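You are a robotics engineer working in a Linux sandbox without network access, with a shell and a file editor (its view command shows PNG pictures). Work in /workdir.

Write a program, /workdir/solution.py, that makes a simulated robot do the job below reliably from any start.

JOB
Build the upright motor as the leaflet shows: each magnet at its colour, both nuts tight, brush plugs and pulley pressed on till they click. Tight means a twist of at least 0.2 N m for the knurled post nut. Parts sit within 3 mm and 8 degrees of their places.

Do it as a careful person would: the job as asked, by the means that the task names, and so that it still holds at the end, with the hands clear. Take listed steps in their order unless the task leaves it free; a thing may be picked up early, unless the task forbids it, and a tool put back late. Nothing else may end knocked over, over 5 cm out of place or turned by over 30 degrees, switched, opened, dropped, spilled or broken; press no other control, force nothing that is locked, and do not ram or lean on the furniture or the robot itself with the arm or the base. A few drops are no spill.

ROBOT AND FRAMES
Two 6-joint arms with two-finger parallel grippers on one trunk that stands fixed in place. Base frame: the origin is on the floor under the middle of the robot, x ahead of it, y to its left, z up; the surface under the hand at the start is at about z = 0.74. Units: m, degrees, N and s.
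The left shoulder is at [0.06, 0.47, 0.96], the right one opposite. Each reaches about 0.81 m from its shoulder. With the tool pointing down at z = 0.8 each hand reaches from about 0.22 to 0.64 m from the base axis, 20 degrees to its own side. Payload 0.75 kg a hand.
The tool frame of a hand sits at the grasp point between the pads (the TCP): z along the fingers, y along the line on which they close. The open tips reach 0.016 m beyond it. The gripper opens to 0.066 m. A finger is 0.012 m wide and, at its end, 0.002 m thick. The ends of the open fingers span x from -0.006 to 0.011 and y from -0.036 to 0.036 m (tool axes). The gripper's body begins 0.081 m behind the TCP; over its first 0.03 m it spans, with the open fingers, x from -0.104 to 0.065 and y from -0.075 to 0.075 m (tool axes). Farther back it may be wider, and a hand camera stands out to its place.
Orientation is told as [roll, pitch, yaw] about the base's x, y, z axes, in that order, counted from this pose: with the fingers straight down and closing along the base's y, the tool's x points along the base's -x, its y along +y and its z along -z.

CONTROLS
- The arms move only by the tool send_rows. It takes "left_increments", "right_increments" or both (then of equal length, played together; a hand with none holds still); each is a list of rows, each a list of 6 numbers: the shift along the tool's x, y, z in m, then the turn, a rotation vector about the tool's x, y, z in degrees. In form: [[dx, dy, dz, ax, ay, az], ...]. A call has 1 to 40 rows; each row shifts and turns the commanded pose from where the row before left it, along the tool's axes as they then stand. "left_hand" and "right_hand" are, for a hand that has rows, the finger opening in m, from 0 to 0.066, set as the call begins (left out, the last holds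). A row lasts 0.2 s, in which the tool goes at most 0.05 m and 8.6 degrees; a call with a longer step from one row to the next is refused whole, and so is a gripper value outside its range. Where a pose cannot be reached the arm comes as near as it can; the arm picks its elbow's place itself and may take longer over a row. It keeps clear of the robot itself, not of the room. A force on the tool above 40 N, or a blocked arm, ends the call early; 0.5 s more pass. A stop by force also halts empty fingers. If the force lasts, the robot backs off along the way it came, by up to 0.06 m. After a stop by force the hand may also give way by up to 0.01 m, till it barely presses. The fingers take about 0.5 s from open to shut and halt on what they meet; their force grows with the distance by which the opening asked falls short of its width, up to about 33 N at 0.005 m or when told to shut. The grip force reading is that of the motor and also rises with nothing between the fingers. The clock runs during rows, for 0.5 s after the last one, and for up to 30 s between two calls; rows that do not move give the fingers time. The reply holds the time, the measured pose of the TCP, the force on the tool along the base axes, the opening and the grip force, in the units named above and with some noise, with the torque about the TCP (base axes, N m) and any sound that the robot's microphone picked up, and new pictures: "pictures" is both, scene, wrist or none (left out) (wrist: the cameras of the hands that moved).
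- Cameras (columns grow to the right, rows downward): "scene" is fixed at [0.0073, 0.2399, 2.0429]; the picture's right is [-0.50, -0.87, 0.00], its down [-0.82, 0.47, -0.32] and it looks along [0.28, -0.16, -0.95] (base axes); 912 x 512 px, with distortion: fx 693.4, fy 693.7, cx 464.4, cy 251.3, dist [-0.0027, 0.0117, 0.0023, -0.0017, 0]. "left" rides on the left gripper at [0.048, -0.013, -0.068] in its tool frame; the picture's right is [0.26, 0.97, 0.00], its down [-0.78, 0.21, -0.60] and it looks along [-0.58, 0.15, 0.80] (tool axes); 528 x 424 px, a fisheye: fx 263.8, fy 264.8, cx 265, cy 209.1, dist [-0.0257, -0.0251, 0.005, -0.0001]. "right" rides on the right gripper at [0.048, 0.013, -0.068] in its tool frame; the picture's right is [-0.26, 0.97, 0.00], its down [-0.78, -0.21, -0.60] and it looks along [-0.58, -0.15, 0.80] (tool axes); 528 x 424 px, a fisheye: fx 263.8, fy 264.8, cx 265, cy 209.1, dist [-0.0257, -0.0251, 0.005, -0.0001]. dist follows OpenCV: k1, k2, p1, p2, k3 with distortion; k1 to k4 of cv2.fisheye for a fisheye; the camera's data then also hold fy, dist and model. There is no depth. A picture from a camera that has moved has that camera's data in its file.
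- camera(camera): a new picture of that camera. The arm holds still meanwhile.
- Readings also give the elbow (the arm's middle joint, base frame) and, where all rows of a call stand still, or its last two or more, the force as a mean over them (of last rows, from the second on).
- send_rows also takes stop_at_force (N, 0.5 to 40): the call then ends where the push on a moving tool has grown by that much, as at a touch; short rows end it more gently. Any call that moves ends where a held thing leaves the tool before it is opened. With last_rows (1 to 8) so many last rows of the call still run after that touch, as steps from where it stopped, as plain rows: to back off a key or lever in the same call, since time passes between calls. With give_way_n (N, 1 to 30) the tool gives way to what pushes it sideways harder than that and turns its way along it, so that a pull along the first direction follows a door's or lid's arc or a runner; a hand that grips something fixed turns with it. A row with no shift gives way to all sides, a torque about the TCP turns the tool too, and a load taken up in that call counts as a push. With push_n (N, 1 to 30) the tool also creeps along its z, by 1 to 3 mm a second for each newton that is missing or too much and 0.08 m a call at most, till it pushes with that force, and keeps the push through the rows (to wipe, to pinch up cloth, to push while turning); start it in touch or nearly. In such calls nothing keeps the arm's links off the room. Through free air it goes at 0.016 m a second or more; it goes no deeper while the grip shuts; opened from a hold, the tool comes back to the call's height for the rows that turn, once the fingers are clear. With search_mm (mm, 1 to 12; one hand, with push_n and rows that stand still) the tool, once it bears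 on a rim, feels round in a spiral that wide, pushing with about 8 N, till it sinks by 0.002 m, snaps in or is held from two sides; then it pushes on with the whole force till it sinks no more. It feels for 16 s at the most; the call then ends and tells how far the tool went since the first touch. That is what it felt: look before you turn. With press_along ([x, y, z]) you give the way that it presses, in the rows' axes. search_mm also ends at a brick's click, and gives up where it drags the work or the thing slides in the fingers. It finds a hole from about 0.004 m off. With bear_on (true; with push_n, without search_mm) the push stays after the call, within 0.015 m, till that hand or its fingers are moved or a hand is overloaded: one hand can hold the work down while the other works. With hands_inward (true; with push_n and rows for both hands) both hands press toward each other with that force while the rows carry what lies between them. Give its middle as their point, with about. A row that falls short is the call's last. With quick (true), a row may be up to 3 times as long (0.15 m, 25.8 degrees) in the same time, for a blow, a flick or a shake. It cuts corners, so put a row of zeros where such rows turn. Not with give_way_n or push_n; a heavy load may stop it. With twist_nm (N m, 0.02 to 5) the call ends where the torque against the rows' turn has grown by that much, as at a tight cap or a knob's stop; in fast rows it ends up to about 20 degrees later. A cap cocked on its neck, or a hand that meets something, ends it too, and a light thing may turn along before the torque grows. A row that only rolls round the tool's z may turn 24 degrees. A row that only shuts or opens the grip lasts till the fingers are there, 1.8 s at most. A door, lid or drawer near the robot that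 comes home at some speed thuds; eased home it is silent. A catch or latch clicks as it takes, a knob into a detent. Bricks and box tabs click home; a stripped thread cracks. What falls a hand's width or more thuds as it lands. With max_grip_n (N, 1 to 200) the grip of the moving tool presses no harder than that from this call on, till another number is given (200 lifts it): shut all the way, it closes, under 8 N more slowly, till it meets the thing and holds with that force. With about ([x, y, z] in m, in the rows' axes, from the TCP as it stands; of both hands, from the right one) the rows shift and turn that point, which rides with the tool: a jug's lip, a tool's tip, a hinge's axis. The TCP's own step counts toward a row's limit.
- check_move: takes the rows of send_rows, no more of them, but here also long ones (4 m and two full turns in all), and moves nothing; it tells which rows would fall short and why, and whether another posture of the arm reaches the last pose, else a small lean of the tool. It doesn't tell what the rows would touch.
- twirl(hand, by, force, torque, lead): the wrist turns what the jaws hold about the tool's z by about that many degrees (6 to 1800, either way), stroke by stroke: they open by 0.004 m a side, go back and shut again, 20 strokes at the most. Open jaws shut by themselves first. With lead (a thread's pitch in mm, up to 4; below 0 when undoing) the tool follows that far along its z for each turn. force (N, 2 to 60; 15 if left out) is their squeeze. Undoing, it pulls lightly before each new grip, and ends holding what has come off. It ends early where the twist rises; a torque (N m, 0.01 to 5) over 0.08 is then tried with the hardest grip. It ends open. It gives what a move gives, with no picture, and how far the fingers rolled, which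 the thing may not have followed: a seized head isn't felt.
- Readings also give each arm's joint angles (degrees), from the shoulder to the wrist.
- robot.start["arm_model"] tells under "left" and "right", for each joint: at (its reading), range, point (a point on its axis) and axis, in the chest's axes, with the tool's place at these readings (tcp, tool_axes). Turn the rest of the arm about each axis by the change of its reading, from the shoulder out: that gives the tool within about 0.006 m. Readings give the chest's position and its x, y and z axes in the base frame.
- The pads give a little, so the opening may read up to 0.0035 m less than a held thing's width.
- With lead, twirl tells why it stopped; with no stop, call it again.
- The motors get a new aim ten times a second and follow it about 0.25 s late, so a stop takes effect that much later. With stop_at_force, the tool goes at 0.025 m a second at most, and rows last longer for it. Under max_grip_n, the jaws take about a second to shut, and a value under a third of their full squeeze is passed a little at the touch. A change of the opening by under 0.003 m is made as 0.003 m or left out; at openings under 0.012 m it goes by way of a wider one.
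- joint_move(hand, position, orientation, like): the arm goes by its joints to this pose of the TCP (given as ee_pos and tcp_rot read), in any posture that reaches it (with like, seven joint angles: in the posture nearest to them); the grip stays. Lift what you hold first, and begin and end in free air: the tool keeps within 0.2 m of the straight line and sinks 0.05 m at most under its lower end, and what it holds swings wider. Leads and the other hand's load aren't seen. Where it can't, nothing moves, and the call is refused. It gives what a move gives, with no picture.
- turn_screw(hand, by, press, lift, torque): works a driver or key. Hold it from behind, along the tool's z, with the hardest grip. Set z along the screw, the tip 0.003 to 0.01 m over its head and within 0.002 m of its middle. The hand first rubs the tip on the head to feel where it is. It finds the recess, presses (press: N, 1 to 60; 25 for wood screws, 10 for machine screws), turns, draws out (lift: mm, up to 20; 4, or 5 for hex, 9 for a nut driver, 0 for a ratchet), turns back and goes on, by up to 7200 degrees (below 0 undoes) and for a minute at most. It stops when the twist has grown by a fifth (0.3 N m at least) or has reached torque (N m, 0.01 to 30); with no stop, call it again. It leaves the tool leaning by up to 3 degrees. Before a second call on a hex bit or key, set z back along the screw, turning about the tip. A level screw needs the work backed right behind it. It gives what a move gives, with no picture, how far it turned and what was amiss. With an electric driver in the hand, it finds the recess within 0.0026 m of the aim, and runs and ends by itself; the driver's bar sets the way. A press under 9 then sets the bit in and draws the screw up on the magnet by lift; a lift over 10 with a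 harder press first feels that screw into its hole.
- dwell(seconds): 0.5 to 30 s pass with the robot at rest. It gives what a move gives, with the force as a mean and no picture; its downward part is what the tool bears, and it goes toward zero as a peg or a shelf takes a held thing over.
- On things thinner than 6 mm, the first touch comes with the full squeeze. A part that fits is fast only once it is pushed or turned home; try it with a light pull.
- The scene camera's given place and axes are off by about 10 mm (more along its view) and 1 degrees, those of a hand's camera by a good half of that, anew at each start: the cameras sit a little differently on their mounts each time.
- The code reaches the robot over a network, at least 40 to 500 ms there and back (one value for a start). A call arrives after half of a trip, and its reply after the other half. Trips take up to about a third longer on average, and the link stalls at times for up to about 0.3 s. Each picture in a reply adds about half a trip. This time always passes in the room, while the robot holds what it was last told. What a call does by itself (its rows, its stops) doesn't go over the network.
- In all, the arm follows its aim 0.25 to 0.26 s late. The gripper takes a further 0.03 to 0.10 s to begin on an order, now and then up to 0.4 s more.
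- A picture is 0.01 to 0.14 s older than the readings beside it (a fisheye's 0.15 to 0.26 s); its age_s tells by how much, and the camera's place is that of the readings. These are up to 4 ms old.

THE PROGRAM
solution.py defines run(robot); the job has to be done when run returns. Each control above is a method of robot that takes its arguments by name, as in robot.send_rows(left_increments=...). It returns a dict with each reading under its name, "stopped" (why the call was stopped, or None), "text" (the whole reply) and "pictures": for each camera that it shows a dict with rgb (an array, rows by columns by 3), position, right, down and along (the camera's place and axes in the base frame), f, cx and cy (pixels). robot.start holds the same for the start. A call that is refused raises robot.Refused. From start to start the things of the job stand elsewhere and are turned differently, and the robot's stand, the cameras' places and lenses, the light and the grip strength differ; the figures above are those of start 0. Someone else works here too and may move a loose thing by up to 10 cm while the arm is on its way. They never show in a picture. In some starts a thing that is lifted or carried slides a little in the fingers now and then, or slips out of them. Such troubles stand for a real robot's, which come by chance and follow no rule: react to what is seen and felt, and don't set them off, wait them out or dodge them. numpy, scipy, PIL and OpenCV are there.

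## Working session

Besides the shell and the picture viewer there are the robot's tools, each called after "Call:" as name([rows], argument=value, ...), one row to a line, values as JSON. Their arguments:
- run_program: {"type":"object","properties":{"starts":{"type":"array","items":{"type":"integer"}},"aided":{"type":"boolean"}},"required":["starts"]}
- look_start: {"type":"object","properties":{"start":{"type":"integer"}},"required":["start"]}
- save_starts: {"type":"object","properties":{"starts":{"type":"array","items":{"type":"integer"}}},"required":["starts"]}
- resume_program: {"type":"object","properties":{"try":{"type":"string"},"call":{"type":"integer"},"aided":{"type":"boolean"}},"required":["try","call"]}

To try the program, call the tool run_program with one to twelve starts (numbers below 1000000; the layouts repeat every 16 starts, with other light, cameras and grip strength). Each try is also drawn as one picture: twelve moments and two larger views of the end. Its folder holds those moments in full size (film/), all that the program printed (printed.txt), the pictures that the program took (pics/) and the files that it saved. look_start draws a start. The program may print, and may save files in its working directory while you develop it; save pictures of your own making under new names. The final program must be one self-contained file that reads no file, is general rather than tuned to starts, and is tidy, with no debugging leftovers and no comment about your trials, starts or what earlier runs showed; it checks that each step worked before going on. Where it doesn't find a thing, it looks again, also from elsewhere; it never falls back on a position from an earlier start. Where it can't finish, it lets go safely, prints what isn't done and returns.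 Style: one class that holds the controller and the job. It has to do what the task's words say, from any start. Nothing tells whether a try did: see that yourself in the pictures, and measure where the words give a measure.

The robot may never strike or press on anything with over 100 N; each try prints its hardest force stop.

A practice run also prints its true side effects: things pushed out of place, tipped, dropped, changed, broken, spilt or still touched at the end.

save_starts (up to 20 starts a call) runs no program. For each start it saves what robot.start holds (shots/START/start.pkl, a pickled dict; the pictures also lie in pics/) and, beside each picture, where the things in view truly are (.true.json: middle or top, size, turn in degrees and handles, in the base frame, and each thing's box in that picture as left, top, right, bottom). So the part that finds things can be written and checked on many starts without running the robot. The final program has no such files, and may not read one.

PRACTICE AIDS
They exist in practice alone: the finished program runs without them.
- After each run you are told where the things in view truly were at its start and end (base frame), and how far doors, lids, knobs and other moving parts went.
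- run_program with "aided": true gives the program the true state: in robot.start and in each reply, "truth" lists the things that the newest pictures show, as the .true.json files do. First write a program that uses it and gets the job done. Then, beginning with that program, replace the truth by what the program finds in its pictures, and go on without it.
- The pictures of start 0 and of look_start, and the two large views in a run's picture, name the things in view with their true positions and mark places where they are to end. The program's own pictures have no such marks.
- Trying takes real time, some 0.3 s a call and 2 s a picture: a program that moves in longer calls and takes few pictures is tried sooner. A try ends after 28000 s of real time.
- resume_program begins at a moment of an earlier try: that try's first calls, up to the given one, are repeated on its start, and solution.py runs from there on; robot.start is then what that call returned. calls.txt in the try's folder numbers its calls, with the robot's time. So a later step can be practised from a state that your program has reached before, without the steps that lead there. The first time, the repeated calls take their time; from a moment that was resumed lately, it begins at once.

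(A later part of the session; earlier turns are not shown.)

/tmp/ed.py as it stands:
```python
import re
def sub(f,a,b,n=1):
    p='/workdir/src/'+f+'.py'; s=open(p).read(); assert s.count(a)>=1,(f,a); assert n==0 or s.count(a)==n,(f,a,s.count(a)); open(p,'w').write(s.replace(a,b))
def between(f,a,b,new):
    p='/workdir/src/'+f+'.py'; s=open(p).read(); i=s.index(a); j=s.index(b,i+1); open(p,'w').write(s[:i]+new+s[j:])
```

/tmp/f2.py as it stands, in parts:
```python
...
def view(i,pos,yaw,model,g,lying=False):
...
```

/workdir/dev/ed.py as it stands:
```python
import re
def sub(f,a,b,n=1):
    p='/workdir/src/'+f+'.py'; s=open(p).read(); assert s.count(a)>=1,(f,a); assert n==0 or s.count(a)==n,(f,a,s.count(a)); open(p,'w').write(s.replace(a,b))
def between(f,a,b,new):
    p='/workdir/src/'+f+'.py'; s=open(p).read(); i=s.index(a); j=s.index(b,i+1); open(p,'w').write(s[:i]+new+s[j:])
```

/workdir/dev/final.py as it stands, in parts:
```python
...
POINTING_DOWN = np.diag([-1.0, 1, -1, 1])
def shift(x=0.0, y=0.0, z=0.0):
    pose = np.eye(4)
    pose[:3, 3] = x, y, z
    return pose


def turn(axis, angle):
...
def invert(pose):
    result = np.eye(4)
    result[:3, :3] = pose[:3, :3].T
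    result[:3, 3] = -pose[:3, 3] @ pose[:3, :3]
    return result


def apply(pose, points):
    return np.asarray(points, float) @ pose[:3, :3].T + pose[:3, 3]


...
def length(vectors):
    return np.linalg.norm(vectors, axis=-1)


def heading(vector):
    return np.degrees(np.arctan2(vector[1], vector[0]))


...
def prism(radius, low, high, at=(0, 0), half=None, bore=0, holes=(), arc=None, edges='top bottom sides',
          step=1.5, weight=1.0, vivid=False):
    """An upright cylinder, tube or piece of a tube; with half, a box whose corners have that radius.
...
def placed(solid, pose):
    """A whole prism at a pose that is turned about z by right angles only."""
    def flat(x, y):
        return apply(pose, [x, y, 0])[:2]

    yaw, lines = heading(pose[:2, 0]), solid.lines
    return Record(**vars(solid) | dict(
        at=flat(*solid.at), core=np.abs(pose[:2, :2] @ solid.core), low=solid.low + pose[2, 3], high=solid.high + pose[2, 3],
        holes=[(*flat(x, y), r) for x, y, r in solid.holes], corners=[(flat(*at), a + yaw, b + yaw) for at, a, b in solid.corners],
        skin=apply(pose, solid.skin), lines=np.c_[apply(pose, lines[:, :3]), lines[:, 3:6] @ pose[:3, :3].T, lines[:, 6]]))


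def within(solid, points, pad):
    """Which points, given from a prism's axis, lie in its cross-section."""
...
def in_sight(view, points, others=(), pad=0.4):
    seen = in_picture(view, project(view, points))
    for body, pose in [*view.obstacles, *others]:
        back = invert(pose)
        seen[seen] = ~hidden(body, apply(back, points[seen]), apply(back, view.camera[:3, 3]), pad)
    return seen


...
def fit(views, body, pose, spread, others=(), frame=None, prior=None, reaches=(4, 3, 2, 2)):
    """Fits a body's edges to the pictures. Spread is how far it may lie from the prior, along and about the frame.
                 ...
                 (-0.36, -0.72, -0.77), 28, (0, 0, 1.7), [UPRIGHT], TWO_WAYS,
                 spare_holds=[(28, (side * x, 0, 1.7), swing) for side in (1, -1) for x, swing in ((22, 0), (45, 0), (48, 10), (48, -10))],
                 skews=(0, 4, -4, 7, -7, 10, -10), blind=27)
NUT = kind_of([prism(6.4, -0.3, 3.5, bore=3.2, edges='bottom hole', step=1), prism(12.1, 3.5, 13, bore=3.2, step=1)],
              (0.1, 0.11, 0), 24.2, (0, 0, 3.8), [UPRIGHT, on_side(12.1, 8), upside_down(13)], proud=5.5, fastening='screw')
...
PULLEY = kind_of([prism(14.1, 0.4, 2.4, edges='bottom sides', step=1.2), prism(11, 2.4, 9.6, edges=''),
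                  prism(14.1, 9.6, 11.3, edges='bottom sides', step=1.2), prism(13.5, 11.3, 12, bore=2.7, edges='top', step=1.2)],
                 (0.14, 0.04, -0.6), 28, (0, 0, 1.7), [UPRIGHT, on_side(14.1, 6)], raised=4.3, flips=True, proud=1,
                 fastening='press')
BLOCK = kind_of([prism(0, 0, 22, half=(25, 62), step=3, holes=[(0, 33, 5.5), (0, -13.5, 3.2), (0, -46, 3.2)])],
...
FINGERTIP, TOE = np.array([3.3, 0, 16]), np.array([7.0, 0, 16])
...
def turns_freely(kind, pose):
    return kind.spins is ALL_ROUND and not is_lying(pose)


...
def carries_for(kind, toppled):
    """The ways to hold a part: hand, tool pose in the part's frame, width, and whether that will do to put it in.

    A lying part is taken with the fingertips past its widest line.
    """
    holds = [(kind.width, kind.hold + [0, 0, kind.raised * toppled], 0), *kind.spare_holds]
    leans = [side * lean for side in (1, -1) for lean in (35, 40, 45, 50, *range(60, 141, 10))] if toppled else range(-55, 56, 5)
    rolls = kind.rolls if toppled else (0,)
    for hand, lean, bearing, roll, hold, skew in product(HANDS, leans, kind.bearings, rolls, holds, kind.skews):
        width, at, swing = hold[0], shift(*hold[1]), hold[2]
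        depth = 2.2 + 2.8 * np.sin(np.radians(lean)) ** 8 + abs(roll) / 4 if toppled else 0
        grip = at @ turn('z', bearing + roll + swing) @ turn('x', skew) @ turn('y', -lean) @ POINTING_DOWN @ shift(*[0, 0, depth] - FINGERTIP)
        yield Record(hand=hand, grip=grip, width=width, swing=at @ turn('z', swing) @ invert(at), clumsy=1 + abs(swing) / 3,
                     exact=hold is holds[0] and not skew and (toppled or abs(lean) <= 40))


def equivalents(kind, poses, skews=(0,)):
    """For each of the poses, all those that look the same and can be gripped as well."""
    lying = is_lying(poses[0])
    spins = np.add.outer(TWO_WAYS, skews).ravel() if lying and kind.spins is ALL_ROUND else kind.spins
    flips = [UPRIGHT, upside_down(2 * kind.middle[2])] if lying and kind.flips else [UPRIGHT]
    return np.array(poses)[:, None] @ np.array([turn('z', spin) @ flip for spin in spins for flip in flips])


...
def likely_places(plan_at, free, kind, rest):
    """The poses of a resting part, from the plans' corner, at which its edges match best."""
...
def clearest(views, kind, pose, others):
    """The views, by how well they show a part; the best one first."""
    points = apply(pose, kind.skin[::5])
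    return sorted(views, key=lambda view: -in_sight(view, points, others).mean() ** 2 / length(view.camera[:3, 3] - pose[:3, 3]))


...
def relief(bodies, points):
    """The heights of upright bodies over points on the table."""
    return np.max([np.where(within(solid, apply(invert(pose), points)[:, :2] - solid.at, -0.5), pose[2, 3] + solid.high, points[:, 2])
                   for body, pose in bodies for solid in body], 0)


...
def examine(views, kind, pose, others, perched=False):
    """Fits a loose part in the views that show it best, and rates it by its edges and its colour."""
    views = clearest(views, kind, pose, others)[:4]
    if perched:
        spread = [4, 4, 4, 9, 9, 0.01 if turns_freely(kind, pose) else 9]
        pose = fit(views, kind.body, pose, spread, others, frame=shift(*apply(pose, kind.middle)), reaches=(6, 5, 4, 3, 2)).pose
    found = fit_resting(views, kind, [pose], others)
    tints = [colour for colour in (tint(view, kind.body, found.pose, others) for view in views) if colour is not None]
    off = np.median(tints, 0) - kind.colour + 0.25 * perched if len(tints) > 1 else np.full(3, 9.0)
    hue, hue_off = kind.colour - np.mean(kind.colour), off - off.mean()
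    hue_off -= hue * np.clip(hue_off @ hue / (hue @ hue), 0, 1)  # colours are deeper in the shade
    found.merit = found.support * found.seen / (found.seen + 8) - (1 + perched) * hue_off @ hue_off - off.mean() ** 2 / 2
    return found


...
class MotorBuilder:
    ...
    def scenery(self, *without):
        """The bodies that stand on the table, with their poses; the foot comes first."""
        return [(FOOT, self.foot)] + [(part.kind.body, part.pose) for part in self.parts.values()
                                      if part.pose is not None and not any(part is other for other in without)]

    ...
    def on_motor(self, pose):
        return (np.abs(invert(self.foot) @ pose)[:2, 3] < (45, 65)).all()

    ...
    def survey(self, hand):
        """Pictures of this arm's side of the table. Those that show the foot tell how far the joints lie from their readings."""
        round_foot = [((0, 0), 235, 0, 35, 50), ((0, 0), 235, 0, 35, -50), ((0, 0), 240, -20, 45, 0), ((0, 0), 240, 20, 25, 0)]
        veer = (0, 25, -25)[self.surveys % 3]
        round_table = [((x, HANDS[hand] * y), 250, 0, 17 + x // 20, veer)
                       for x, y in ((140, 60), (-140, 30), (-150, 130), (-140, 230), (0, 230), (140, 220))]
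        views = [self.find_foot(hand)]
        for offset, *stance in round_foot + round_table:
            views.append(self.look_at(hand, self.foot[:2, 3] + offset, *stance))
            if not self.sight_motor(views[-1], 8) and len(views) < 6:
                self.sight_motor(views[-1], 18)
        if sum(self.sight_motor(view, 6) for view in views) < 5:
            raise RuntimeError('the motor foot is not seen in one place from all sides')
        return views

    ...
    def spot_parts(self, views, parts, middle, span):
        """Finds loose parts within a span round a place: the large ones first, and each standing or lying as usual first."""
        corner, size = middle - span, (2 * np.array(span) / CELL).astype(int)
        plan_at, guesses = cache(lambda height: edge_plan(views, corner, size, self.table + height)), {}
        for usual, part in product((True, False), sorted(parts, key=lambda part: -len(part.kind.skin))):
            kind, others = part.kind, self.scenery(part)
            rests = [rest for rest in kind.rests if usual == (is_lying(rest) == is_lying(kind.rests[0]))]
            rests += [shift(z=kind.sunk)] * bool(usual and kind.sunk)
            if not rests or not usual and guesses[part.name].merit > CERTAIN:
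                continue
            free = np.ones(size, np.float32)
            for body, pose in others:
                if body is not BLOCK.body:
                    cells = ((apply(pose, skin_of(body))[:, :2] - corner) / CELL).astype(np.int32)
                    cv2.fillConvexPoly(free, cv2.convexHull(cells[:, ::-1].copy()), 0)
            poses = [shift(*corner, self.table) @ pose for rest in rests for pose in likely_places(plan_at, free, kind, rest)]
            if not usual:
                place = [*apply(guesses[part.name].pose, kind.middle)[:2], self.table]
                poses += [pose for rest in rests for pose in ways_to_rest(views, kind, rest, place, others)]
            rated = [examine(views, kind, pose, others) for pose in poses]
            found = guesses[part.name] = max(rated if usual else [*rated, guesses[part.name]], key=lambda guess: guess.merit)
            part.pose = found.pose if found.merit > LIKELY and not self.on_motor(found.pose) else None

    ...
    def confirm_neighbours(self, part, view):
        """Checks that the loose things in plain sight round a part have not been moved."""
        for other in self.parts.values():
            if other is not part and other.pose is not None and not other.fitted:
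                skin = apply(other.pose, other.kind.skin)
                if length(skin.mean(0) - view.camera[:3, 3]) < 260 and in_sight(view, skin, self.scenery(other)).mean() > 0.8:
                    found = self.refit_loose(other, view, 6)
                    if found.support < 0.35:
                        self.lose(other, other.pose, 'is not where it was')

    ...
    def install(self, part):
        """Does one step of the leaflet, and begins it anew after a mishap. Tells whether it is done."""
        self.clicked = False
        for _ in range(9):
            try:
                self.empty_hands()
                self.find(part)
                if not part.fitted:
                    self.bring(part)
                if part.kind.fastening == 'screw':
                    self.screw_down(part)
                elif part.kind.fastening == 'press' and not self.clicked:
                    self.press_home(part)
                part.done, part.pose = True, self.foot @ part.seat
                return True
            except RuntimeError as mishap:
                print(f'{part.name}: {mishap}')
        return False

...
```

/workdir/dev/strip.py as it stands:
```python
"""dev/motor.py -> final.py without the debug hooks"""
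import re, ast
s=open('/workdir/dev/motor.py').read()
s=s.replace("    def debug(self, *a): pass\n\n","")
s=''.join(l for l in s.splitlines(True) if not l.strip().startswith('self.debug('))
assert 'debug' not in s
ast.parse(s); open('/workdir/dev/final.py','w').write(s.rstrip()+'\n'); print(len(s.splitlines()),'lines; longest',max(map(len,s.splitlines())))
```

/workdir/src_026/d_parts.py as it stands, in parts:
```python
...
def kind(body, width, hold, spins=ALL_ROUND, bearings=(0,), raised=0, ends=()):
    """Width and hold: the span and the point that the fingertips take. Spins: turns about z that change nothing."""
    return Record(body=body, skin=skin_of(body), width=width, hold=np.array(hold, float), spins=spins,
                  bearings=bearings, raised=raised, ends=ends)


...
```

```bash
cd /workdir && cat src/e_control.py
```

```text
# ------------------------------------------------------------------ the controller and the job

WIDE_OPEN = 66.0
TABLE_HEIGHT, DECK_FRONT, DECK_TOP = 740.0, 173.0, 866.0
JOINT_OFFSET_SPREAD = np.array([2.0, 1, 1, 3, 2, 3])
JOINT_STIFFNESS = np.array([43, 265, 227, 78, 37, 10.4])  # N m a radian
JOINT_READINESS = np.array([0.12, 0.08, 1, 1, 1, 1])  # waist and shoulder hardly follow small steps
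SET_DOWN_COST = 5.0
LIKELY, CERTAIN = 0.48, 0.66  # merits of a sighted part
NUT_OPENING = 36.0
TIGHT_TWIST, AMPLE_TWIST = 0.2, 0.31  # N m


def poor_sight(tools, kind):
    """The cost of watching a held part from so low that distances are hard to tell, or from so high that it hides its mouth."""
    angle = np.degrees(np.arccos(-tools[..., 2, :3] @ SIGHT))
    return (np.maximum(angle - 45, 0) / 13) ** 3 + (np.maximum(kind.blind - angle, 0) / 6) ** 2


def cheapest_chain(start, table, seat):
    """Stances (station, carry, place) from the start to the seat, with up to two stops on the table between."""
    relay = table.costs.min(2)
    remaining, onward = [seat.costs.min((1, 2))], []
    for _ in range(2):
        onward.append(relay + remaining[-1][:, None])
        remaining.append((relay + onward[-1].min(0)).min(1) + SET_DOWN_COST)
    totals = start.costs.min((1, 2)) + np.array(remaining)
    if totals.min() == np.inf:
        return None
    stops, carry = np.unravel_index(totals.argmin(), totals.shape)
    chain = [(start, carry, 0)]
    for costs in onward[:stops][::-1]:
        place = (relay[carry] + costs.min(0)).argmin()
        chain += [(table, carry, place), (table, costs[:, place].argmin(), place)]
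        carry = chain[-1][1]
    return chain + [(seat, carry, 0)]


class MotorBuilder:
    """Drives both arms and puts the motor together. A step that goes wrong raises a RuntimeError."""

    def __init__(self, robot):
        self.robot, self.reply = robot, robot.start
        self.table, self.foot, self.area = TABLE_HEIGHT, None, None
        self.oriented, self.surveys, self.sightings = False, 0, {}
        self.clicked = False
        self.parts = {name: Record(name=name, kind=kind, seat=seat, mouths=mouths, pose=None, last_seen=None, fitted=False,
                                   done=False, failures=[])
                      for name, kind, seat, mouths in (*STEPS, ('parts block', BLOCK, None, None))}
        self.arms = {}
        chest = shift(*np.multiply(robot.start['chest position'], 1000))
        for hand in HANDS:
            shoulder = apply(chest, np.multiply(robot.start['arm_model'][hand]['point'][1], 1000))
            self.arms[hand] = Record(shoulder=shoulder, offsets=np.zeros(6), command=self.reading(hand),
                                     mount=self.camera_mount(hand), held=None, parked=False)

    # ---------------------------------------------------------- readings

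    def reading(self, hand):
        pose = shift(*np.multiply(self.reply[hand + '_ee_pos'], 1000))
        pose[:3, :3] = Rotation.from_euler('xyz', self.reply[hand + '_tcp_rot'], degrees=True).as_matrix()
        return pose @ POINTING_DOWN

    def angles(self, hand):
        """The joint angles as the motors read them."""
        return joints(self.arms[hand].shoulder, self.reading(hand))

    def aims(self, hand):
        """The joint angles as they are commanded."""
        return joints(self.arms[hand].shoulder, self.arms[hand].command)

    def tool(self, hand):
        """Where the tool truly is."""
        arm = self.arms[hand]
        return forward(arm.shoulder, self.angles(hand) + arm.offsets)

    def carried(self, hand):
        """The true pose of what the hand holds."""
        return self.tool(hand) @ invert(self.arms[hand].held.grip)

    def opening(self, hand):
        return 1000 * self.reply[hand + '_gripper_width']

    def wrist_torque(self, hand):
        """The torque with which the wrist turns clockwise, its own friction included."""
        return -np.dot(self.reply[hand + '_torque'], self.reading(hand)[:3, 2])

    def camera_mount(self, hand):
        """The camera's true pose on the tool."""
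        picture = self.reply['pictures'][hand]
        camera = shift(*np.multiply(picture['position'], 1000))
        camera[:3, :3] = Rotation.from_matrix(np.transpose([picture[k] for k in ('right', 'down', 'along')])).as_matrix()
        return locate_camera(picture, invert(self.reading(hand)) @ camera, self.opening(hand))

    def look(self, hand):
        self.send(hand, [], pictures='wrist')
        view = make_view(self.reply['pictures'][hand])
        view.hand, view.angles, view.jaws = hand, self.angles(hand), fingers(self.opening(hand))
        return self.situate(view)

    def situate(self, view):
        """Sets where a picture was taken from, by what is now known of the arm."""
        arm = self.arms[view.hand]
        tool = forward(arm.shoulder, view.angles + arm.offsets)
        view.camera, view.obstacles = tool @ arm.mount, [(view.jaws, tool)]
        return view

    # ---------------------------------------------------------- motion

    def play(self, hand, rows, end, opening=None, **options):
        """Plays rows that lead the command to the pose end. Tells why the robot stopped them, if it did."""
        arm = self.arms[hand]
        options[hand + '_increments'] = (np.array(rows, float) / [1000, 1000, 1000, 1, 1, 1]).tolist()
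        if opening is not None:
            options[hand + '_hand'] = float(np.clip(opening, 0, WIDE_OPEN)) / 1000
        try:
            self.reply = self.robot.send_rows(**options)
        except self.robot.Refused as refusal:
            raise RuntimeError(f'a move was refused: {refusal}') from refusal
        stopped = self.reply['stopped']
        arm.command = self.reading(hand) if stopped or 'out of reach' in self.reply['text'] else end
        arm.parked = False
        heard = str(self.reply.get('heard'))
        self.clicked = (self.clicked or 'snap' in heard or 'click' in heard) and 'pop' not in heard
        self.debug('stopped', None, None, None, stopped) if stopped else None
        self.debug('heard', None, None, None, self.reply['heard']) if self.reply.get('heard') else None
        self.debug('reach', None, None, None, [l for l in self.reply['text'].split('\n') if 'reach' in l]) if 'out of reach' in self.reply['text'] else None
        if arm.held and self.opening(hand) < max(arm.held.width - 5, 1):
            part, arm.held = arm.held, None
            self.squeeze(hand, part.width + 5)
            self.lose(part, self.tool(hand), 'is not between the fingers any more')
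        return stopped

    def send(self, hand, path, rest=1, may_stop=False, **options):
        """Plays a path of joint angles, given as the motors are to read them. Tells whether it ran to its end."""
        arm = self.arms[hand]
        waypoints, commands = [arm.command, *(forward(arm.shoulder, q) for q in path)], []
        for a, b in zip(waypoints, waypoints[1:]):
            step = to_six(invert(a) @ b)
            count = int(max(length(step[:3]) / 45, length(step[3:]) / 8)) + 1
            commands += [blend(a, b, (i + 1) / count) for i in range(count)]
        commands += waypoints[-1:] * rest
        for first in range(0, len(commands), 40):
            rows, reached = [], arm.command
            for command in commands[first:first + 40]:
                step = to_six(invert(reached) @ command)
                rows.append(np.r_[step[:3].round(1), step[3:].round(2)])  # as the robot rounds them
                reached = reached @ from_six(rows[-1])
            stopped = self.play(hand, rows, reached, **options)
            if stopped and not may_stop:
                raise RuntimeError(f'the {hand} arm was {stopped}')
            if stopped:
                return False
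        return True

    def roll(self, hand, angle, step, wait=0, **options):
        """Turns the wrist alone, after waiting some rows for the fingers. Tells why it was stopped, if it was."""
        q, count = self.aims(hand), int(abs(angle) / step) + 1
        each = round(angle / count, 2)
        stopped = self.play(hand, [[0] * 6] * wait + [[0, 0, 0, 0, 0, each]] * count,
                            self.arms[hand].command @ turn('z', each * count), **options)
        if stopped:
            self.send(hand, [np.r_[q[:5], self.angles(hand)[5]]], rest=0, may_stop=True)
        return stopped

    def squeeze(self, hand, opening, **options):
        return self.send(hand, [], rest=4, opening=opening, **options)

    def reachable(self, hand, tool, reach=590):
        """The pose, drawn toward the shoulder as far as is needed to reach it."""
        wrist = apply(tool, [0, 0, -WRIST_TO_TCP]) - self.arms[hand].shoulder
        spare = min(np.sqrt(reach ** 2 - wrist[2] ** 2) / length(wrist[:2]) - 1, 0)
        return shift(*(spare * wrist[:2])) @ tool

    def aloft(self, hand, tool):
        """The pose, raised until the hand and what it holds pass over everything on the table."""
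        points = skin_of(fingers(WIDE_OPEN) + HOUSING)
        held = self.arms[hand].held
        if held:
            points = np.vstack([points, apply(invert(held.grip), held.kind.skin)])
        return self.reachable(hand, shift(z=max(self.table + 132 - apply(tool, points)[:, 2].min(), 0)) @ tool)

    def travel(self, hand, goal, opening=None, rest=1):
        """Goes up, across and down to a true pose. The fingers take a new opening only when they are up."""
        arm = self.arms[hand]

        def upright_way(tool):
            heights = np.arange(0, self.aloft(hand, tool)[2, 3] - tool[2, 3], 14)
            return [joints(arm.shoulder, self.reachable(hand, shift(z=z) @ tool, 594)) - arm.offsets for z in heights]

        start = self.tool(hand)
        ends = [joints(arm.shoulder, self.aloft(hand, tool)) for tool in (start, goal)]
        count = int(np.abs(ends[1] - ends[0]) @ [1 / 3, 1 / 5, 1 / 5, 1 / 9, 1 / 9, 1 / 9]) + 2
        across = [joints(arm.shoulder, self.aloft(hand, forward(arm.shoulder, q))) - arm.offsets
                  for q in np.linspace(*ends, count)]
        up = upright_way(start)[1:] + across[:1]
        if opening is not None and len(up) > 1:
            self.send(hand, up, rest=0)
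            up = []
        self.send(hand, up + across + upright_way(goal)[::-1], rest=rest, opening=opening)

    def park(self, hand):
        side = HANDS[hand]
        if not self.arms[hand].parked:
            self.travel(hand, shift(300, side * 420, self.table + 260) @ turn('z', -side * 12) @ POINTING_DOWN, rest=0)
            self.arms[hand].parked = True

    def make_way_for(self, hand):
        for other in HANDS:
            if other != hand:
                self.park(other)

    def nearer_hand(self, pose):
        return min(HANDS, key=lambda hand: length(pose[:2, 3] - self.arms[hand].shoulder[:2]))

    def look_at(self, hand, place, distance, bearing=0, slant=25, roll=0):
        """Takes a picture from the shoulder's side that has a place on the table in its clear part."""
        arm, target = self.arms[hand], np.array([max(place[0], 240), place[1], self.table])
        facing = turn('z', heading(target - arm.shoulder) + HANDS[hand] * bearing)
        for lean in range(slant - 20, 50, 3):
            tool = facing @ turn('y', -lean) @ turn('z', roll) @ POINTING_DOWN
            sight = apply(tool @ turn('y', -20), [0, 0, distance])
            tool[:3, 3] = target - sight - apply(tool, arm.mount[:3, 3])
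            tool[:3, 3] += sight / sight[2] * max(self.table + 155 - tool[2, 3], 0)
            if length(apply(tool, [0, 0, -WRIST_TO_TCP]) - arm.shoulder) < 575:
                break
        self.make_way_for(hand)
        self.travel(hand, tool, WIDE_OPEN)
        return self.look(hand)

    # ---------------------------------------------------------- fine motion

    def glide(self, hand, goal, pace=8.0, **options):
        """Moves straight to a true pose, taking the joints' present lag along."""
        shoulder, start = self.arms[hand].shoulder, self.tool(hand)
        lag = self.aims(hand) - joints(shoulder, start)
        way = to_six(invert(start) @ goal)
        count = int(max(length(way[:3]) / pace, length(way[3:]) / 5)) + 1
        shares = np.linspace(0, 1, count + 1)[1:]
        self.send(hand, [joints(shoulder, blend(start, goal, share)) + lag for share in shares], **options)

    def lift(self, hand, height):
        self.glide(hand, self.reachable(hand, shift(z=height) @ self.tool(hand), 596), pace=5)

    def settle(self, hand, goal, tolerance=1.2, tries=5, point=FINGERTIP):
        """Corrects the arm in free air until a point on the tool is where it lies in a true pose."""
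        arm = self.arms[hand]
        for _ in range(tries):
            off = to_six(invert(goal @ shift(*point)) @ self.tool(hand) @ shift(*point))
            if length(off[:3]) < tolerance and length(off[3:5]) < 1 and abs(off[5]) < tolerance / 2:
                return
            if length(off[:3]) < 4 and length(off[3:5]) < 1:
                self.bounce(hand, self.steer(hand, self.aims(hand), point, -0.7 * goal[:3, :3] @ off[:3], -0.7 * off[5]))
            else:
                self.bounce(hand, self.aims(hand) + 0.8 * (joints(arm.shoulder, goal) - arm.offsets - self.angles(hand)))
        self.debug('unsettled', None, None, None, to_six(invert(goal @ shift(*point)) @ self.tool(hand) @ shift(*point)))

    def steer(self, hand, q, point, way, spin=0.0):
        """Joint angles that move a point on the tool a short way and spin the tool, by the joints that follow best."""
        shoulder = self.arms[hand].shoulder
        at = forward(shoulder, q) @ shift(*point)
        rates = np.transpose([to_six(invert(at) @ forward(shoulder, q + 0.01 * unit) @ shift(*point)) for unit in np.eye(6)])
        wanted = np.r_[way @ at[:3, :3] * 4 / max(length(way), 4), spin]
        return q + JOINT_READINESS * np.linalg.lstsq(100 * rates[[0, 1, 2, 5]] * JOINT_READINESS, wanted, rcond=None)[0]

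    def bounce(self, hand, q, height=22.0):
        """Comes down onto the joint angles from above, which takes up the play and repeats better than a small step."""
        shoulder = self.arms[hand].shoulder
        up = joints(shoulder, self.reachable(hand, shift(z=height) @ forward(shoulder, q), 600)) - q
        self.send(hand, [q + share * up for share in (1, 1, 1, 0.7, 0.45, 0.3, 0.15, 0)], give_way_n=30)

    def loaded(self, hand, q, point, force):
        """Joint aims that make the arm, stopped at the angles q, press down with a force at a point on the tool."""
        shoulder = self.arms[hand].shoulder
        levers = [apply(forward(shoulder, q + 0.01 * unit) - forward(shoulder, q), point)[2] for unit in np.eye(6)]
        return q - np.degrees(force * np.array(levers) / np.radians(10) / JOINT_STIFFNESS)

    # ---------------------------------------------------------- planning

    def strain(self, hand, tools):
        """How awkward tool poses are for an arm; infinite where it cannot work."""
        shoulder = self.arms[hand].shoulder
        q, reach = joints(shoulder, tools), length(tools[..., :3, 3] - WRIST_TO_TCP * tools[..., :3, 2] - shoulder)
        cost = ((np.maximum(reach - 550, 0) / 25) ** 2 + (np.maximum(q[..., 1] - 64, 0) / 2.5) ** 2 + (q[..., 3] / 100) ** 2
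                + (np.maximum(40 - q[..., 4], 0) / 15) ** 2 + (q[..., 5] / 130) ** 2 + 7.5 * (1 + tools[..., 2, 2]) + 30 * tools[..., 2, 1] ** 2)
        lowest = (tools[..., 2, :3] @ HOUSING_CORNERS.T).min(-1) + tools[..., 2, 3]
        works = ((reach < 592) & (reach > 250) & (q[..., 1] < 68.5) & (np.abs(q[..., 3]) < 130) & (q[..., 4] > 18)
                 & (q[..., 4] < 118) & (np.abs(q[..., 5]) < 165) & (lowest > self.table + 10))
        return np.where(works, cost, np.inf)

    def scenery(self, *without):
        """The bodies that stand on the table, with their poses; the foot comes first."""
        return [(FOOT, self.foot)] + [(part.kind.body, part.pose) for part in self.parts.values()
                                      if part.pose is not None and not any(part is other for other in without)]

    def motor(self):
        """The foot as one body with the bridge and the nuts once they are tight, and the rest of the scenery."""
        firm = [self.parts[name] for name in ('bridge', 'left nut', 'right nut') if self.parts['right nut'].done]
        return FOOT + [placed(solid, part.seat) for part in firm for solid in part.kind.body], self.scenery(*firm)[1:]

    def on_motor(self, pose):
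        return (np.abs(invert(self.foot) @ pose)[:2, 3] < (45, 65)).all()

    def cloud(self, without):
        return np.vstack([apply(pose, skin_of(body)) for body, pose in self.scenery(without)])

    def crowding(self, hand, tool, opening, cloud):
        """The cost of having the hand so near to the robot's own body and to other things."""
        arm, jaws = self.arms[hand], fingers(opening)
        points = apply(forward(arm.shoulder, joints(arm.shoulder, tool) - arm.offsets), skin_of(jaws + HOUSING))
        if ((points[:, 0] < DECK_FRONT) & (points[:, 2] < DECK_TOP)).any():
            return np.inf
        room = min(clearance(jaws, tool, cloud), clearance(HOUSING, tool, cloud) - 4)
        return np.inf if room < 1.2 else (max(7 - room, 0) / 2.5) ** 2

    def free_opening(self, hand, tool, part):
        """How wide the fingers can open round a part without coming near anything else."""
        cloud = self.cloud(part)
        slope = abs(tool[2, 1]) * (apply(tool, FINGERTIP)[2] < self.table + 12)

        def cost(opening):
            lopsided = max((opening + part.width) / 2 * slope - 4.5, 0)
            return (min(self.crowding(hand, tool, opening, cloud), 20 + opening) + lopsided ** 2
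                    - 1.8 * np.log(opening - part.width))

        return min((min(part.width + spare, WIDE_OPEN) for spare in (26, 20, 15, 11, 8, 5)), key=cost)

    def free_places(self, part, rest):
        """The part's poses in this rest on bare table, within the area that the parts came from."""
        radius = length(apply(rest, part.kind.skin)[:, :2]).max()
        spots = self.foot[:2, 3] + lattice((300, 300), (30, 30))
        spots = spots[self.area.find_simplex(spots) >= 0]
        spots = spots[KDTree(self.cloud(part)[:, :2]).query(spots)[0] > radius + 25]
        yaws = (0,) if turns_freely(part.kind, rest) else range(0, 360, 20)
        return [shift(*spot, self.table) @ turn('z', yaw) @ rest for spot in spots for yaw in yaws]

    def route(self, part, rest):
        """The next carry of a part: to its seat, or to a place on the table, in this rest, from which it gets there.

        The chain of stances is chosen by strain; crowding, which takes longer to reckon, is added for those chosen.
        """
        kind, cloud = part.kind, self.cloud(part)
        carries = list(carries_for(kind, tilt(part.pose) > 45))

        def station(poses, rise, spare, inexact):
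            costs = [np.maximum(*(self.strain(carry.hand, shift(z=z) @ poses @ carry.grip) for z in (0, rise)))
                     + (0 if carry.exact else inexact * carry.clumsy) for carry in carries]
            return Record(poses=poses, costs=np.array(costs), spare=spare, checked=set())

        places = self.free_places(part, rest)
        start = station(equivalents(kind, [part.pose], range(-32, 33, 8)), 40, 8, 1)
        table = station(equivalents(kind, places), 40, 10, 1) if places else start
        seat = station(equivalents(kind, [shift(z=3) @ self.foot @ part.seat @ kind.entry]),
                       part.mouths[0].height - part.seat[2, 3] + 11, 5, np.inf)
        seat.costs += [poor_sight(seat.poses @ carry.grip, kind) for carry in carries]
        for failure in part.failures:
            start.costs[[carry.hand == failure.hand and np.abs(carry.grip - failure.grip)[:3, :3].max() < 0.15
                         for carry in carries]] += 3
        settled = False
        while not settled:
            chain, settled = cheapest_chain(start, table, seat), True
            if not chain:
                return None
            for stop, i, place in chain:
                stance, carry = (i, place, stop.costs[i, place].argmin()), carries[i]
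                if stance not in stop.checked:
                    tool = stop.poses[stance[1:]] @ carry.grip
                    stop.costs[stance] += self.crowding(carry.hand, tool, carry.width + stop.spare, cloud)
                    stop.checked.add(stance)
                    settled = False
        plan = carries[chain[0][1]]
        plan.start, plan.end = (stop.poses[place, stop.costs[i, place].argmin()] for stop, i, place in chain[:2])
        plan.seat = invert(self.foot) @ shift(z=-3) @ plan.end if chain[1][0] is seat else None
        self.debug('route', None, None, None, (part.name, [(carries[c].hand[0], round(float(stop.costs[c, p].min()), 1)) for stop, c, p in chain], tilt(plan.start @ plan.grip @ POINTING_DOWN), tilt(plan.end @ plan.grip @ POINTING_DOWN), plan.width))
        return plan

    def plan_carry(self, part):
        """Plans for a part. Where that cannot be taken, a loose one of the same kind takes its turn."""
        twins = [other for other in self.parts.values()
                 if other.kind is part.kind and other is not part and other.pose is not None and not other.fitted]
        for twin in (part, *twins):
            part.pose, twin.pose = twin.pose, part.pose
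            for rest in sorted(part.kind.rests, key=lambda pose: length(pose[2, :3] - part.pose[2, :3])):
                plan = self.route(part, rest)
                if plan:
                    return plan
        self.oriented = False
        raise RuntimeError(f'no arm can take the {part.name} to its place')

    def easiest(self, hand, tools, part, opening, costs=0):
        """The least cost of strain and crowding among tool poses at a part, and the number of that pose."""
        cloud, best = self.cloud(part), (np.inf, 0)
        costs = costs + np.maximum(self.strain(hand, tools), self.strain(hand, shift(z=25) @ tools))
        for i in np.argsort(costs):
            if costs[i] < best[0]:
                best = min(best, (costs[i] + self.crowding(hand, tools[i], opening, cloud), i))
        return best

    def stance_over(self, part, point, opening):
        """The hand and tool pose that most easily bring the fingers' toe to a true point on a fitted part."""
        tools = np.array([shift(*point) @ turn('z', bearing) @ turn('y', -lean) @ POINTING_DOWN @ shift(*-TOE)
                          for bearing in range(0, 360, 15) for lean in range(0, 31, 5)])
        (cost, i), hand = min((self.easiest(hand, tools, part, opening), hand) for hand in HANDS)
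        if cost == np.inf:
            raise RuntimeError(f'no arm can reach the {part.name} on the motor')
        return hand, tools[i]

    def place_for(self, hand):
        """Where to put the held part down: as near to where it came from as the present grip allows."""
        part = self.arms[hand].held
        rest = min(part.kind.rests, key=lambda pose: length(pose[2, :3] - part.home[2, :3]))
        places = self.free_places(part, rest)
        poses = equivalents(part.kind, places if places and self.on_motor(part.home) else [part.home, *places]).reshape(-1, 4, 4)
        detours = length(poses[:, :2, 3] - part.home[:2, 3]) / 30
        return poses[self.easiest(hand, poses @ part.grip, part, part.width + 8, detours)[1]]
```

```bash
cd /workdir && cat > /tmp/tidy.py <<'EOF'
from ed import *
sub('b_shapes','''    yaw, lines = heading(pose[:2, 0]), solid.lines
    return Record(**vars(solid) | dict(
        at=flat(*solid.at), core=np.abs(pose[:2, :2] @ solid.core), low=solid.low + pose[2, 3], high=solid.high + pose[2, 3],
        holes=[(*flat(x, y), r) for x, y, r in solid.holes], corners=[(flat(*at), a + yaw, b + yaw) for at, a, b in solid.corners],
        skin=apply(pose, solid.skin), lines=np.c_[apply(pose, lines[:, :3]), lines[:, 3:6] @ pose[:3, :3].T, lines[:, 6]]))
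''','''    yaw, lines = heading(pose[:2, 0]), solid.lines
    return Record(**vars(solid) | dict(
        at=flat(*solid.at), core=np.abs(pose[:2, :2] @ solid.core), low=solid.low + pose[2, 3], high=solid.high + pose[2, 3],
        holes=[(*flat(x, y), r) for x, y, r in solid.holes],
        corners=[(flat(*at), a + yaw, b + yaw) for at, a, b in solid.corners],
        skin=apply(pose, solid.skin), lines=np.c_[apply(pose, lines[:, :3]), lines[:, 3:6] @ pose[:3, :3].T, lines[:, 6]]))
''')
sub('d_parts','''                 spare_holds=[(28, (side * x, 0, 1.7), swing) for side in (1, -1) for x, swing in ((22, 0), (45, 0), (48, 10), (48, -10))],
''','''                 spare_holds=[(28, (side * x, 0, 1.7), swing)
                              for side in (1, -1) for x, swing in ((22, 0), (45, 0), (48, 10), (48, -10))],
''')
sub('d_parts','''                  prism(14.1, 9.6, 11.3, edges='bottom sides', step=1.2), prism(13.5, 11.3, 12, bore=2.7, edges='top', step=1.2)],
''','''                  prism(14.1, 9.6, 11.3, edges='bottom sides', step=1.2),
                  prism(13.5, 11.3, 12, bore=2.7, edges='top', step=1.2)],
''')
sub('d_parts','''    leans = [side * lean for side in (1, -1) for lean in (35, 40, 45, 50, *range(60, 141, 10))] if toppled else range(-55, 56, 5)
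    rolls = kind.rolls if toppled else (0,)
''','''    steep = [side * lean for side in (1, -1) for lean in (35, 40, 45, 50, *range(60, 141, 10))]
    leans, rolls = (steep, kind.rolls) if toppled else (range(-55, 56, 5), (0,))
''')
sub('d_parts','''        grip = at @ turn('z', bearing + roll + swing) @ turn('x', skew) @ turn('y', -lean) @ POINTING_DOWN @ shift(*[0, 0, depth] - FINGERTIP)
''','''        facing = turn('z', bearing + roll + swing) @ turn('x', skew) @ turn('y', -lean) @ POINTING_DOWN
        grip = at @ facing @ shift(*[0, 0, depth] - FINGERTIP)
''')
sub('d_parts','''    points = apply(pose, kind.skin[::5])
    return sorted(views, key=lambda view: -in_sight(view, points, others).mean() ** 2 / length(view.camera[:3, 3] - pose[:3, 3]))
''','''    points, place = apply(pose, kind.skin[::5]), pose[:3, 3]
    return sorted(views, key=lambda view: -in_sight(view, points, others).mean() ** 2 / length(view.camera[:3, 3] - place))
''')
sub('d_parts','''    return np.max([np.where(within(solid, apply(invert(pose), points)[:, :2] - solid.at, -0.5), pose[2, 3] + solid.high, points[:, 2])
                   for body, pose in bodies for solid in body], 0)
''','''    heights = points[:, 2]
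    for body, pose in bodies:
        local = apply(invert(pose), points)[:, :2]
        for solid in body:
            heights = np.maximum(heights, np.where(within(solid, local - solid.at, -0.5), pose[2, 3] + solid.high, 0))
    return heights
''')
sub('d_parts','''        spread = [4, 4, 4, 9, 9, 0.01 if turns_freely(kind, pose) else 9]
        pose = fit(views, kind.body, pose, spread, others, frame=shift(*apply(pose, kind.middle)), reaches=(6, 5, 4, 3, 2)).pose
''','''        spread, frame = [4, 4, 4, 9, 9, 0.01 if turns_freely(kind, pose) else 9], shift(*apply(pose, kind.middle))
        pose = fit(views, kind.body, pose, spread, others, frame=frame, reaches=(6, 5, 4, 3, 2)).pose
''')
sub('e_control','''    """The cost of watching a held part from so low that distances are hard to tell, or from so high that it hides its mouth."""
''','''    """The cost of watching a held part from too low to tell distances, or from so high that it hides its mouth."""
''')
sub('e_control','''                + (np.maximum(40 - q[..., 4], 0) / 15) ** 2 + (q[..., 5] / 130) ** 2 + 7.5 * (1 + tools[..., 2, 2]) + 30 * tools[..., 2, 1] ** 2)
''','''                + (np.maximum(40 - q[..., 4], 0) / 15) ** 2 + (q[..., 5] / 130) ** 2
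                + 7.5 * (1 + tools[..., 2, 2]) + 30 * tools[..., 2, 1] ** 2)
''')
sub('e_control','''        poses = equivalents(part.kind, places if places and self.on_motor(part.home) else [part.home, *places]).reshape(-1, 4, 4)
''','''        if not (places and self.on_motor(part.home)):
            places.insert(0, part.home)
        poses = equivalents(part.kind, places).reshape(-1, 4, 4)
''')
sub('f_seeing','''        """Pictures of this arm's side of the table. Those that show the foot tell how far the joints lie from their readings."""
        round_foot = [((0, 0), 235, 0, 35, 50), ((0, 0), 235, 0, 35, -50), ((0, 0), 240, -20, 45, 0), ((0, 0), 240, 20, 25, 0)]
''','''        """Pictures of this arm's side of the table. Those that show the foot tell the joints' offsets."""
        round_foot = [((0, 0), *stance) for stance in ((235, 0, 35, 50), (235, 0, 35, -50), (240, -20, 45), (240, 20, 25))]
''')
sub('f_seeing','''            poses = [shift(*corner, self.table) @ pose for rest in rests for pose in likely_places(plan_at, free, kind, rest)]
''','''            poses = [origin @ pose for rest in rests for pose in likely_places(plan_at, free, kind, rest)]
''')
sub('f_seeing','''        plan_at, guesses = cache(''','''        origin = shift(*corner, self.table)
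        plan_at, guesses = cache(''')
sub('f_seeing','''                if length(skin.mean(0) - view.camera[:3, 3]) < 260 and in_sight(view, skin, self.scenery(other)).mean() > 0.8:
''','''                near = length(skin.mean(0) - view.camera[:3, 3]) < 260
                if near and in_sight(view, skin, self.scenery(other)).mean() > 0.8:
''')
sub('g_handling','except RuntimeError as mishap:','except (RuntimeError, ValueError) as mishap:',2)
EOF
./py /tmp/tidy.py && ./build && ./py dev/strip.py && awk 'length>125 {print FNR": "length}' dev/final.py; awk 'length>120' dev/final.py | wc -l; time ./py dev/fake.py 4 2>&1 | tail -20
```

```text
1798 lines; longest 125
34
The motor is built.
time 956.2000000000018 calls 399
calls 398 time 956 /tmp/tmp65qh3aq2
real	0m18.547s
user	0m17.808s
sys	0m0.362s
```

```bash
cd /workdir && cat dev/wrapper.py; cat dev/effort.py; ls runs | tail -20; df -h /workdir | tail -1
```

```text
import sys, traceback
sys.path.insert(0, '/workdir/dev')
from rig import Logged, instrument
import motor


def run(robot):
    R = Logged(robot)
    try:
        b = motor.MotorBuilder(R)
        instrument(b, R)
        b.build()
        print('time', R.log[-1]['r']['time_s'], 'calls', len(R.log))
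    except Exception:
        traceback.print_exc(file=sys.stdout)
    finally:
        R.save()
"""effort.py RUNGLOBS: pecks / entries per part"""
import sys, glob, re, numpy as np
names='ring red blue arm col bri nutL nutR plugL plugR pul'.split(); print(' '*8,*['%-7s'%n for n in names])
for g in sys.argv[1:]:
  for d in sorted(glob.glob(f'/workdir/runs/{g}*')):
    try: L=open(d+'/debug.txt').read().split('\n')
    except: continue
    out=[]; p=e=m=0; last=None; top=None
    for l in L:
        w=l.split()
        if len(w)<2: continue
        if w[1]=='dry' and last in('host','foot','held'): e+=1
        if w[1]=='peck': p+=1
        if w[1]=='MISHAP': m+=1
        if w[1]=='DONE': out.append('%d/%d%s'%(p,e,'!'*m)); p=e=m=0
        if w[1] not in('unsettled','reach'): last=w[1]
    print('%-8s'%d.split('/')[-1].replace('_start',':'),*['%-7s'%o for o in out])
045_start157
045_start159
045_start173
046_start200
046_start201
046_start202
046_start203
046_start204
046_start205
046_start206
046_start207
047_start207
048_start208
048_start209
048_start210
048_start211
048_start212
048_start213
048_start214
048_start215
/dev/vda        252G   17G   65G  21% /
```

```bash
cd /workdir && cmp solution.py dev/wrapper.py
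```

```text
(no output)
```

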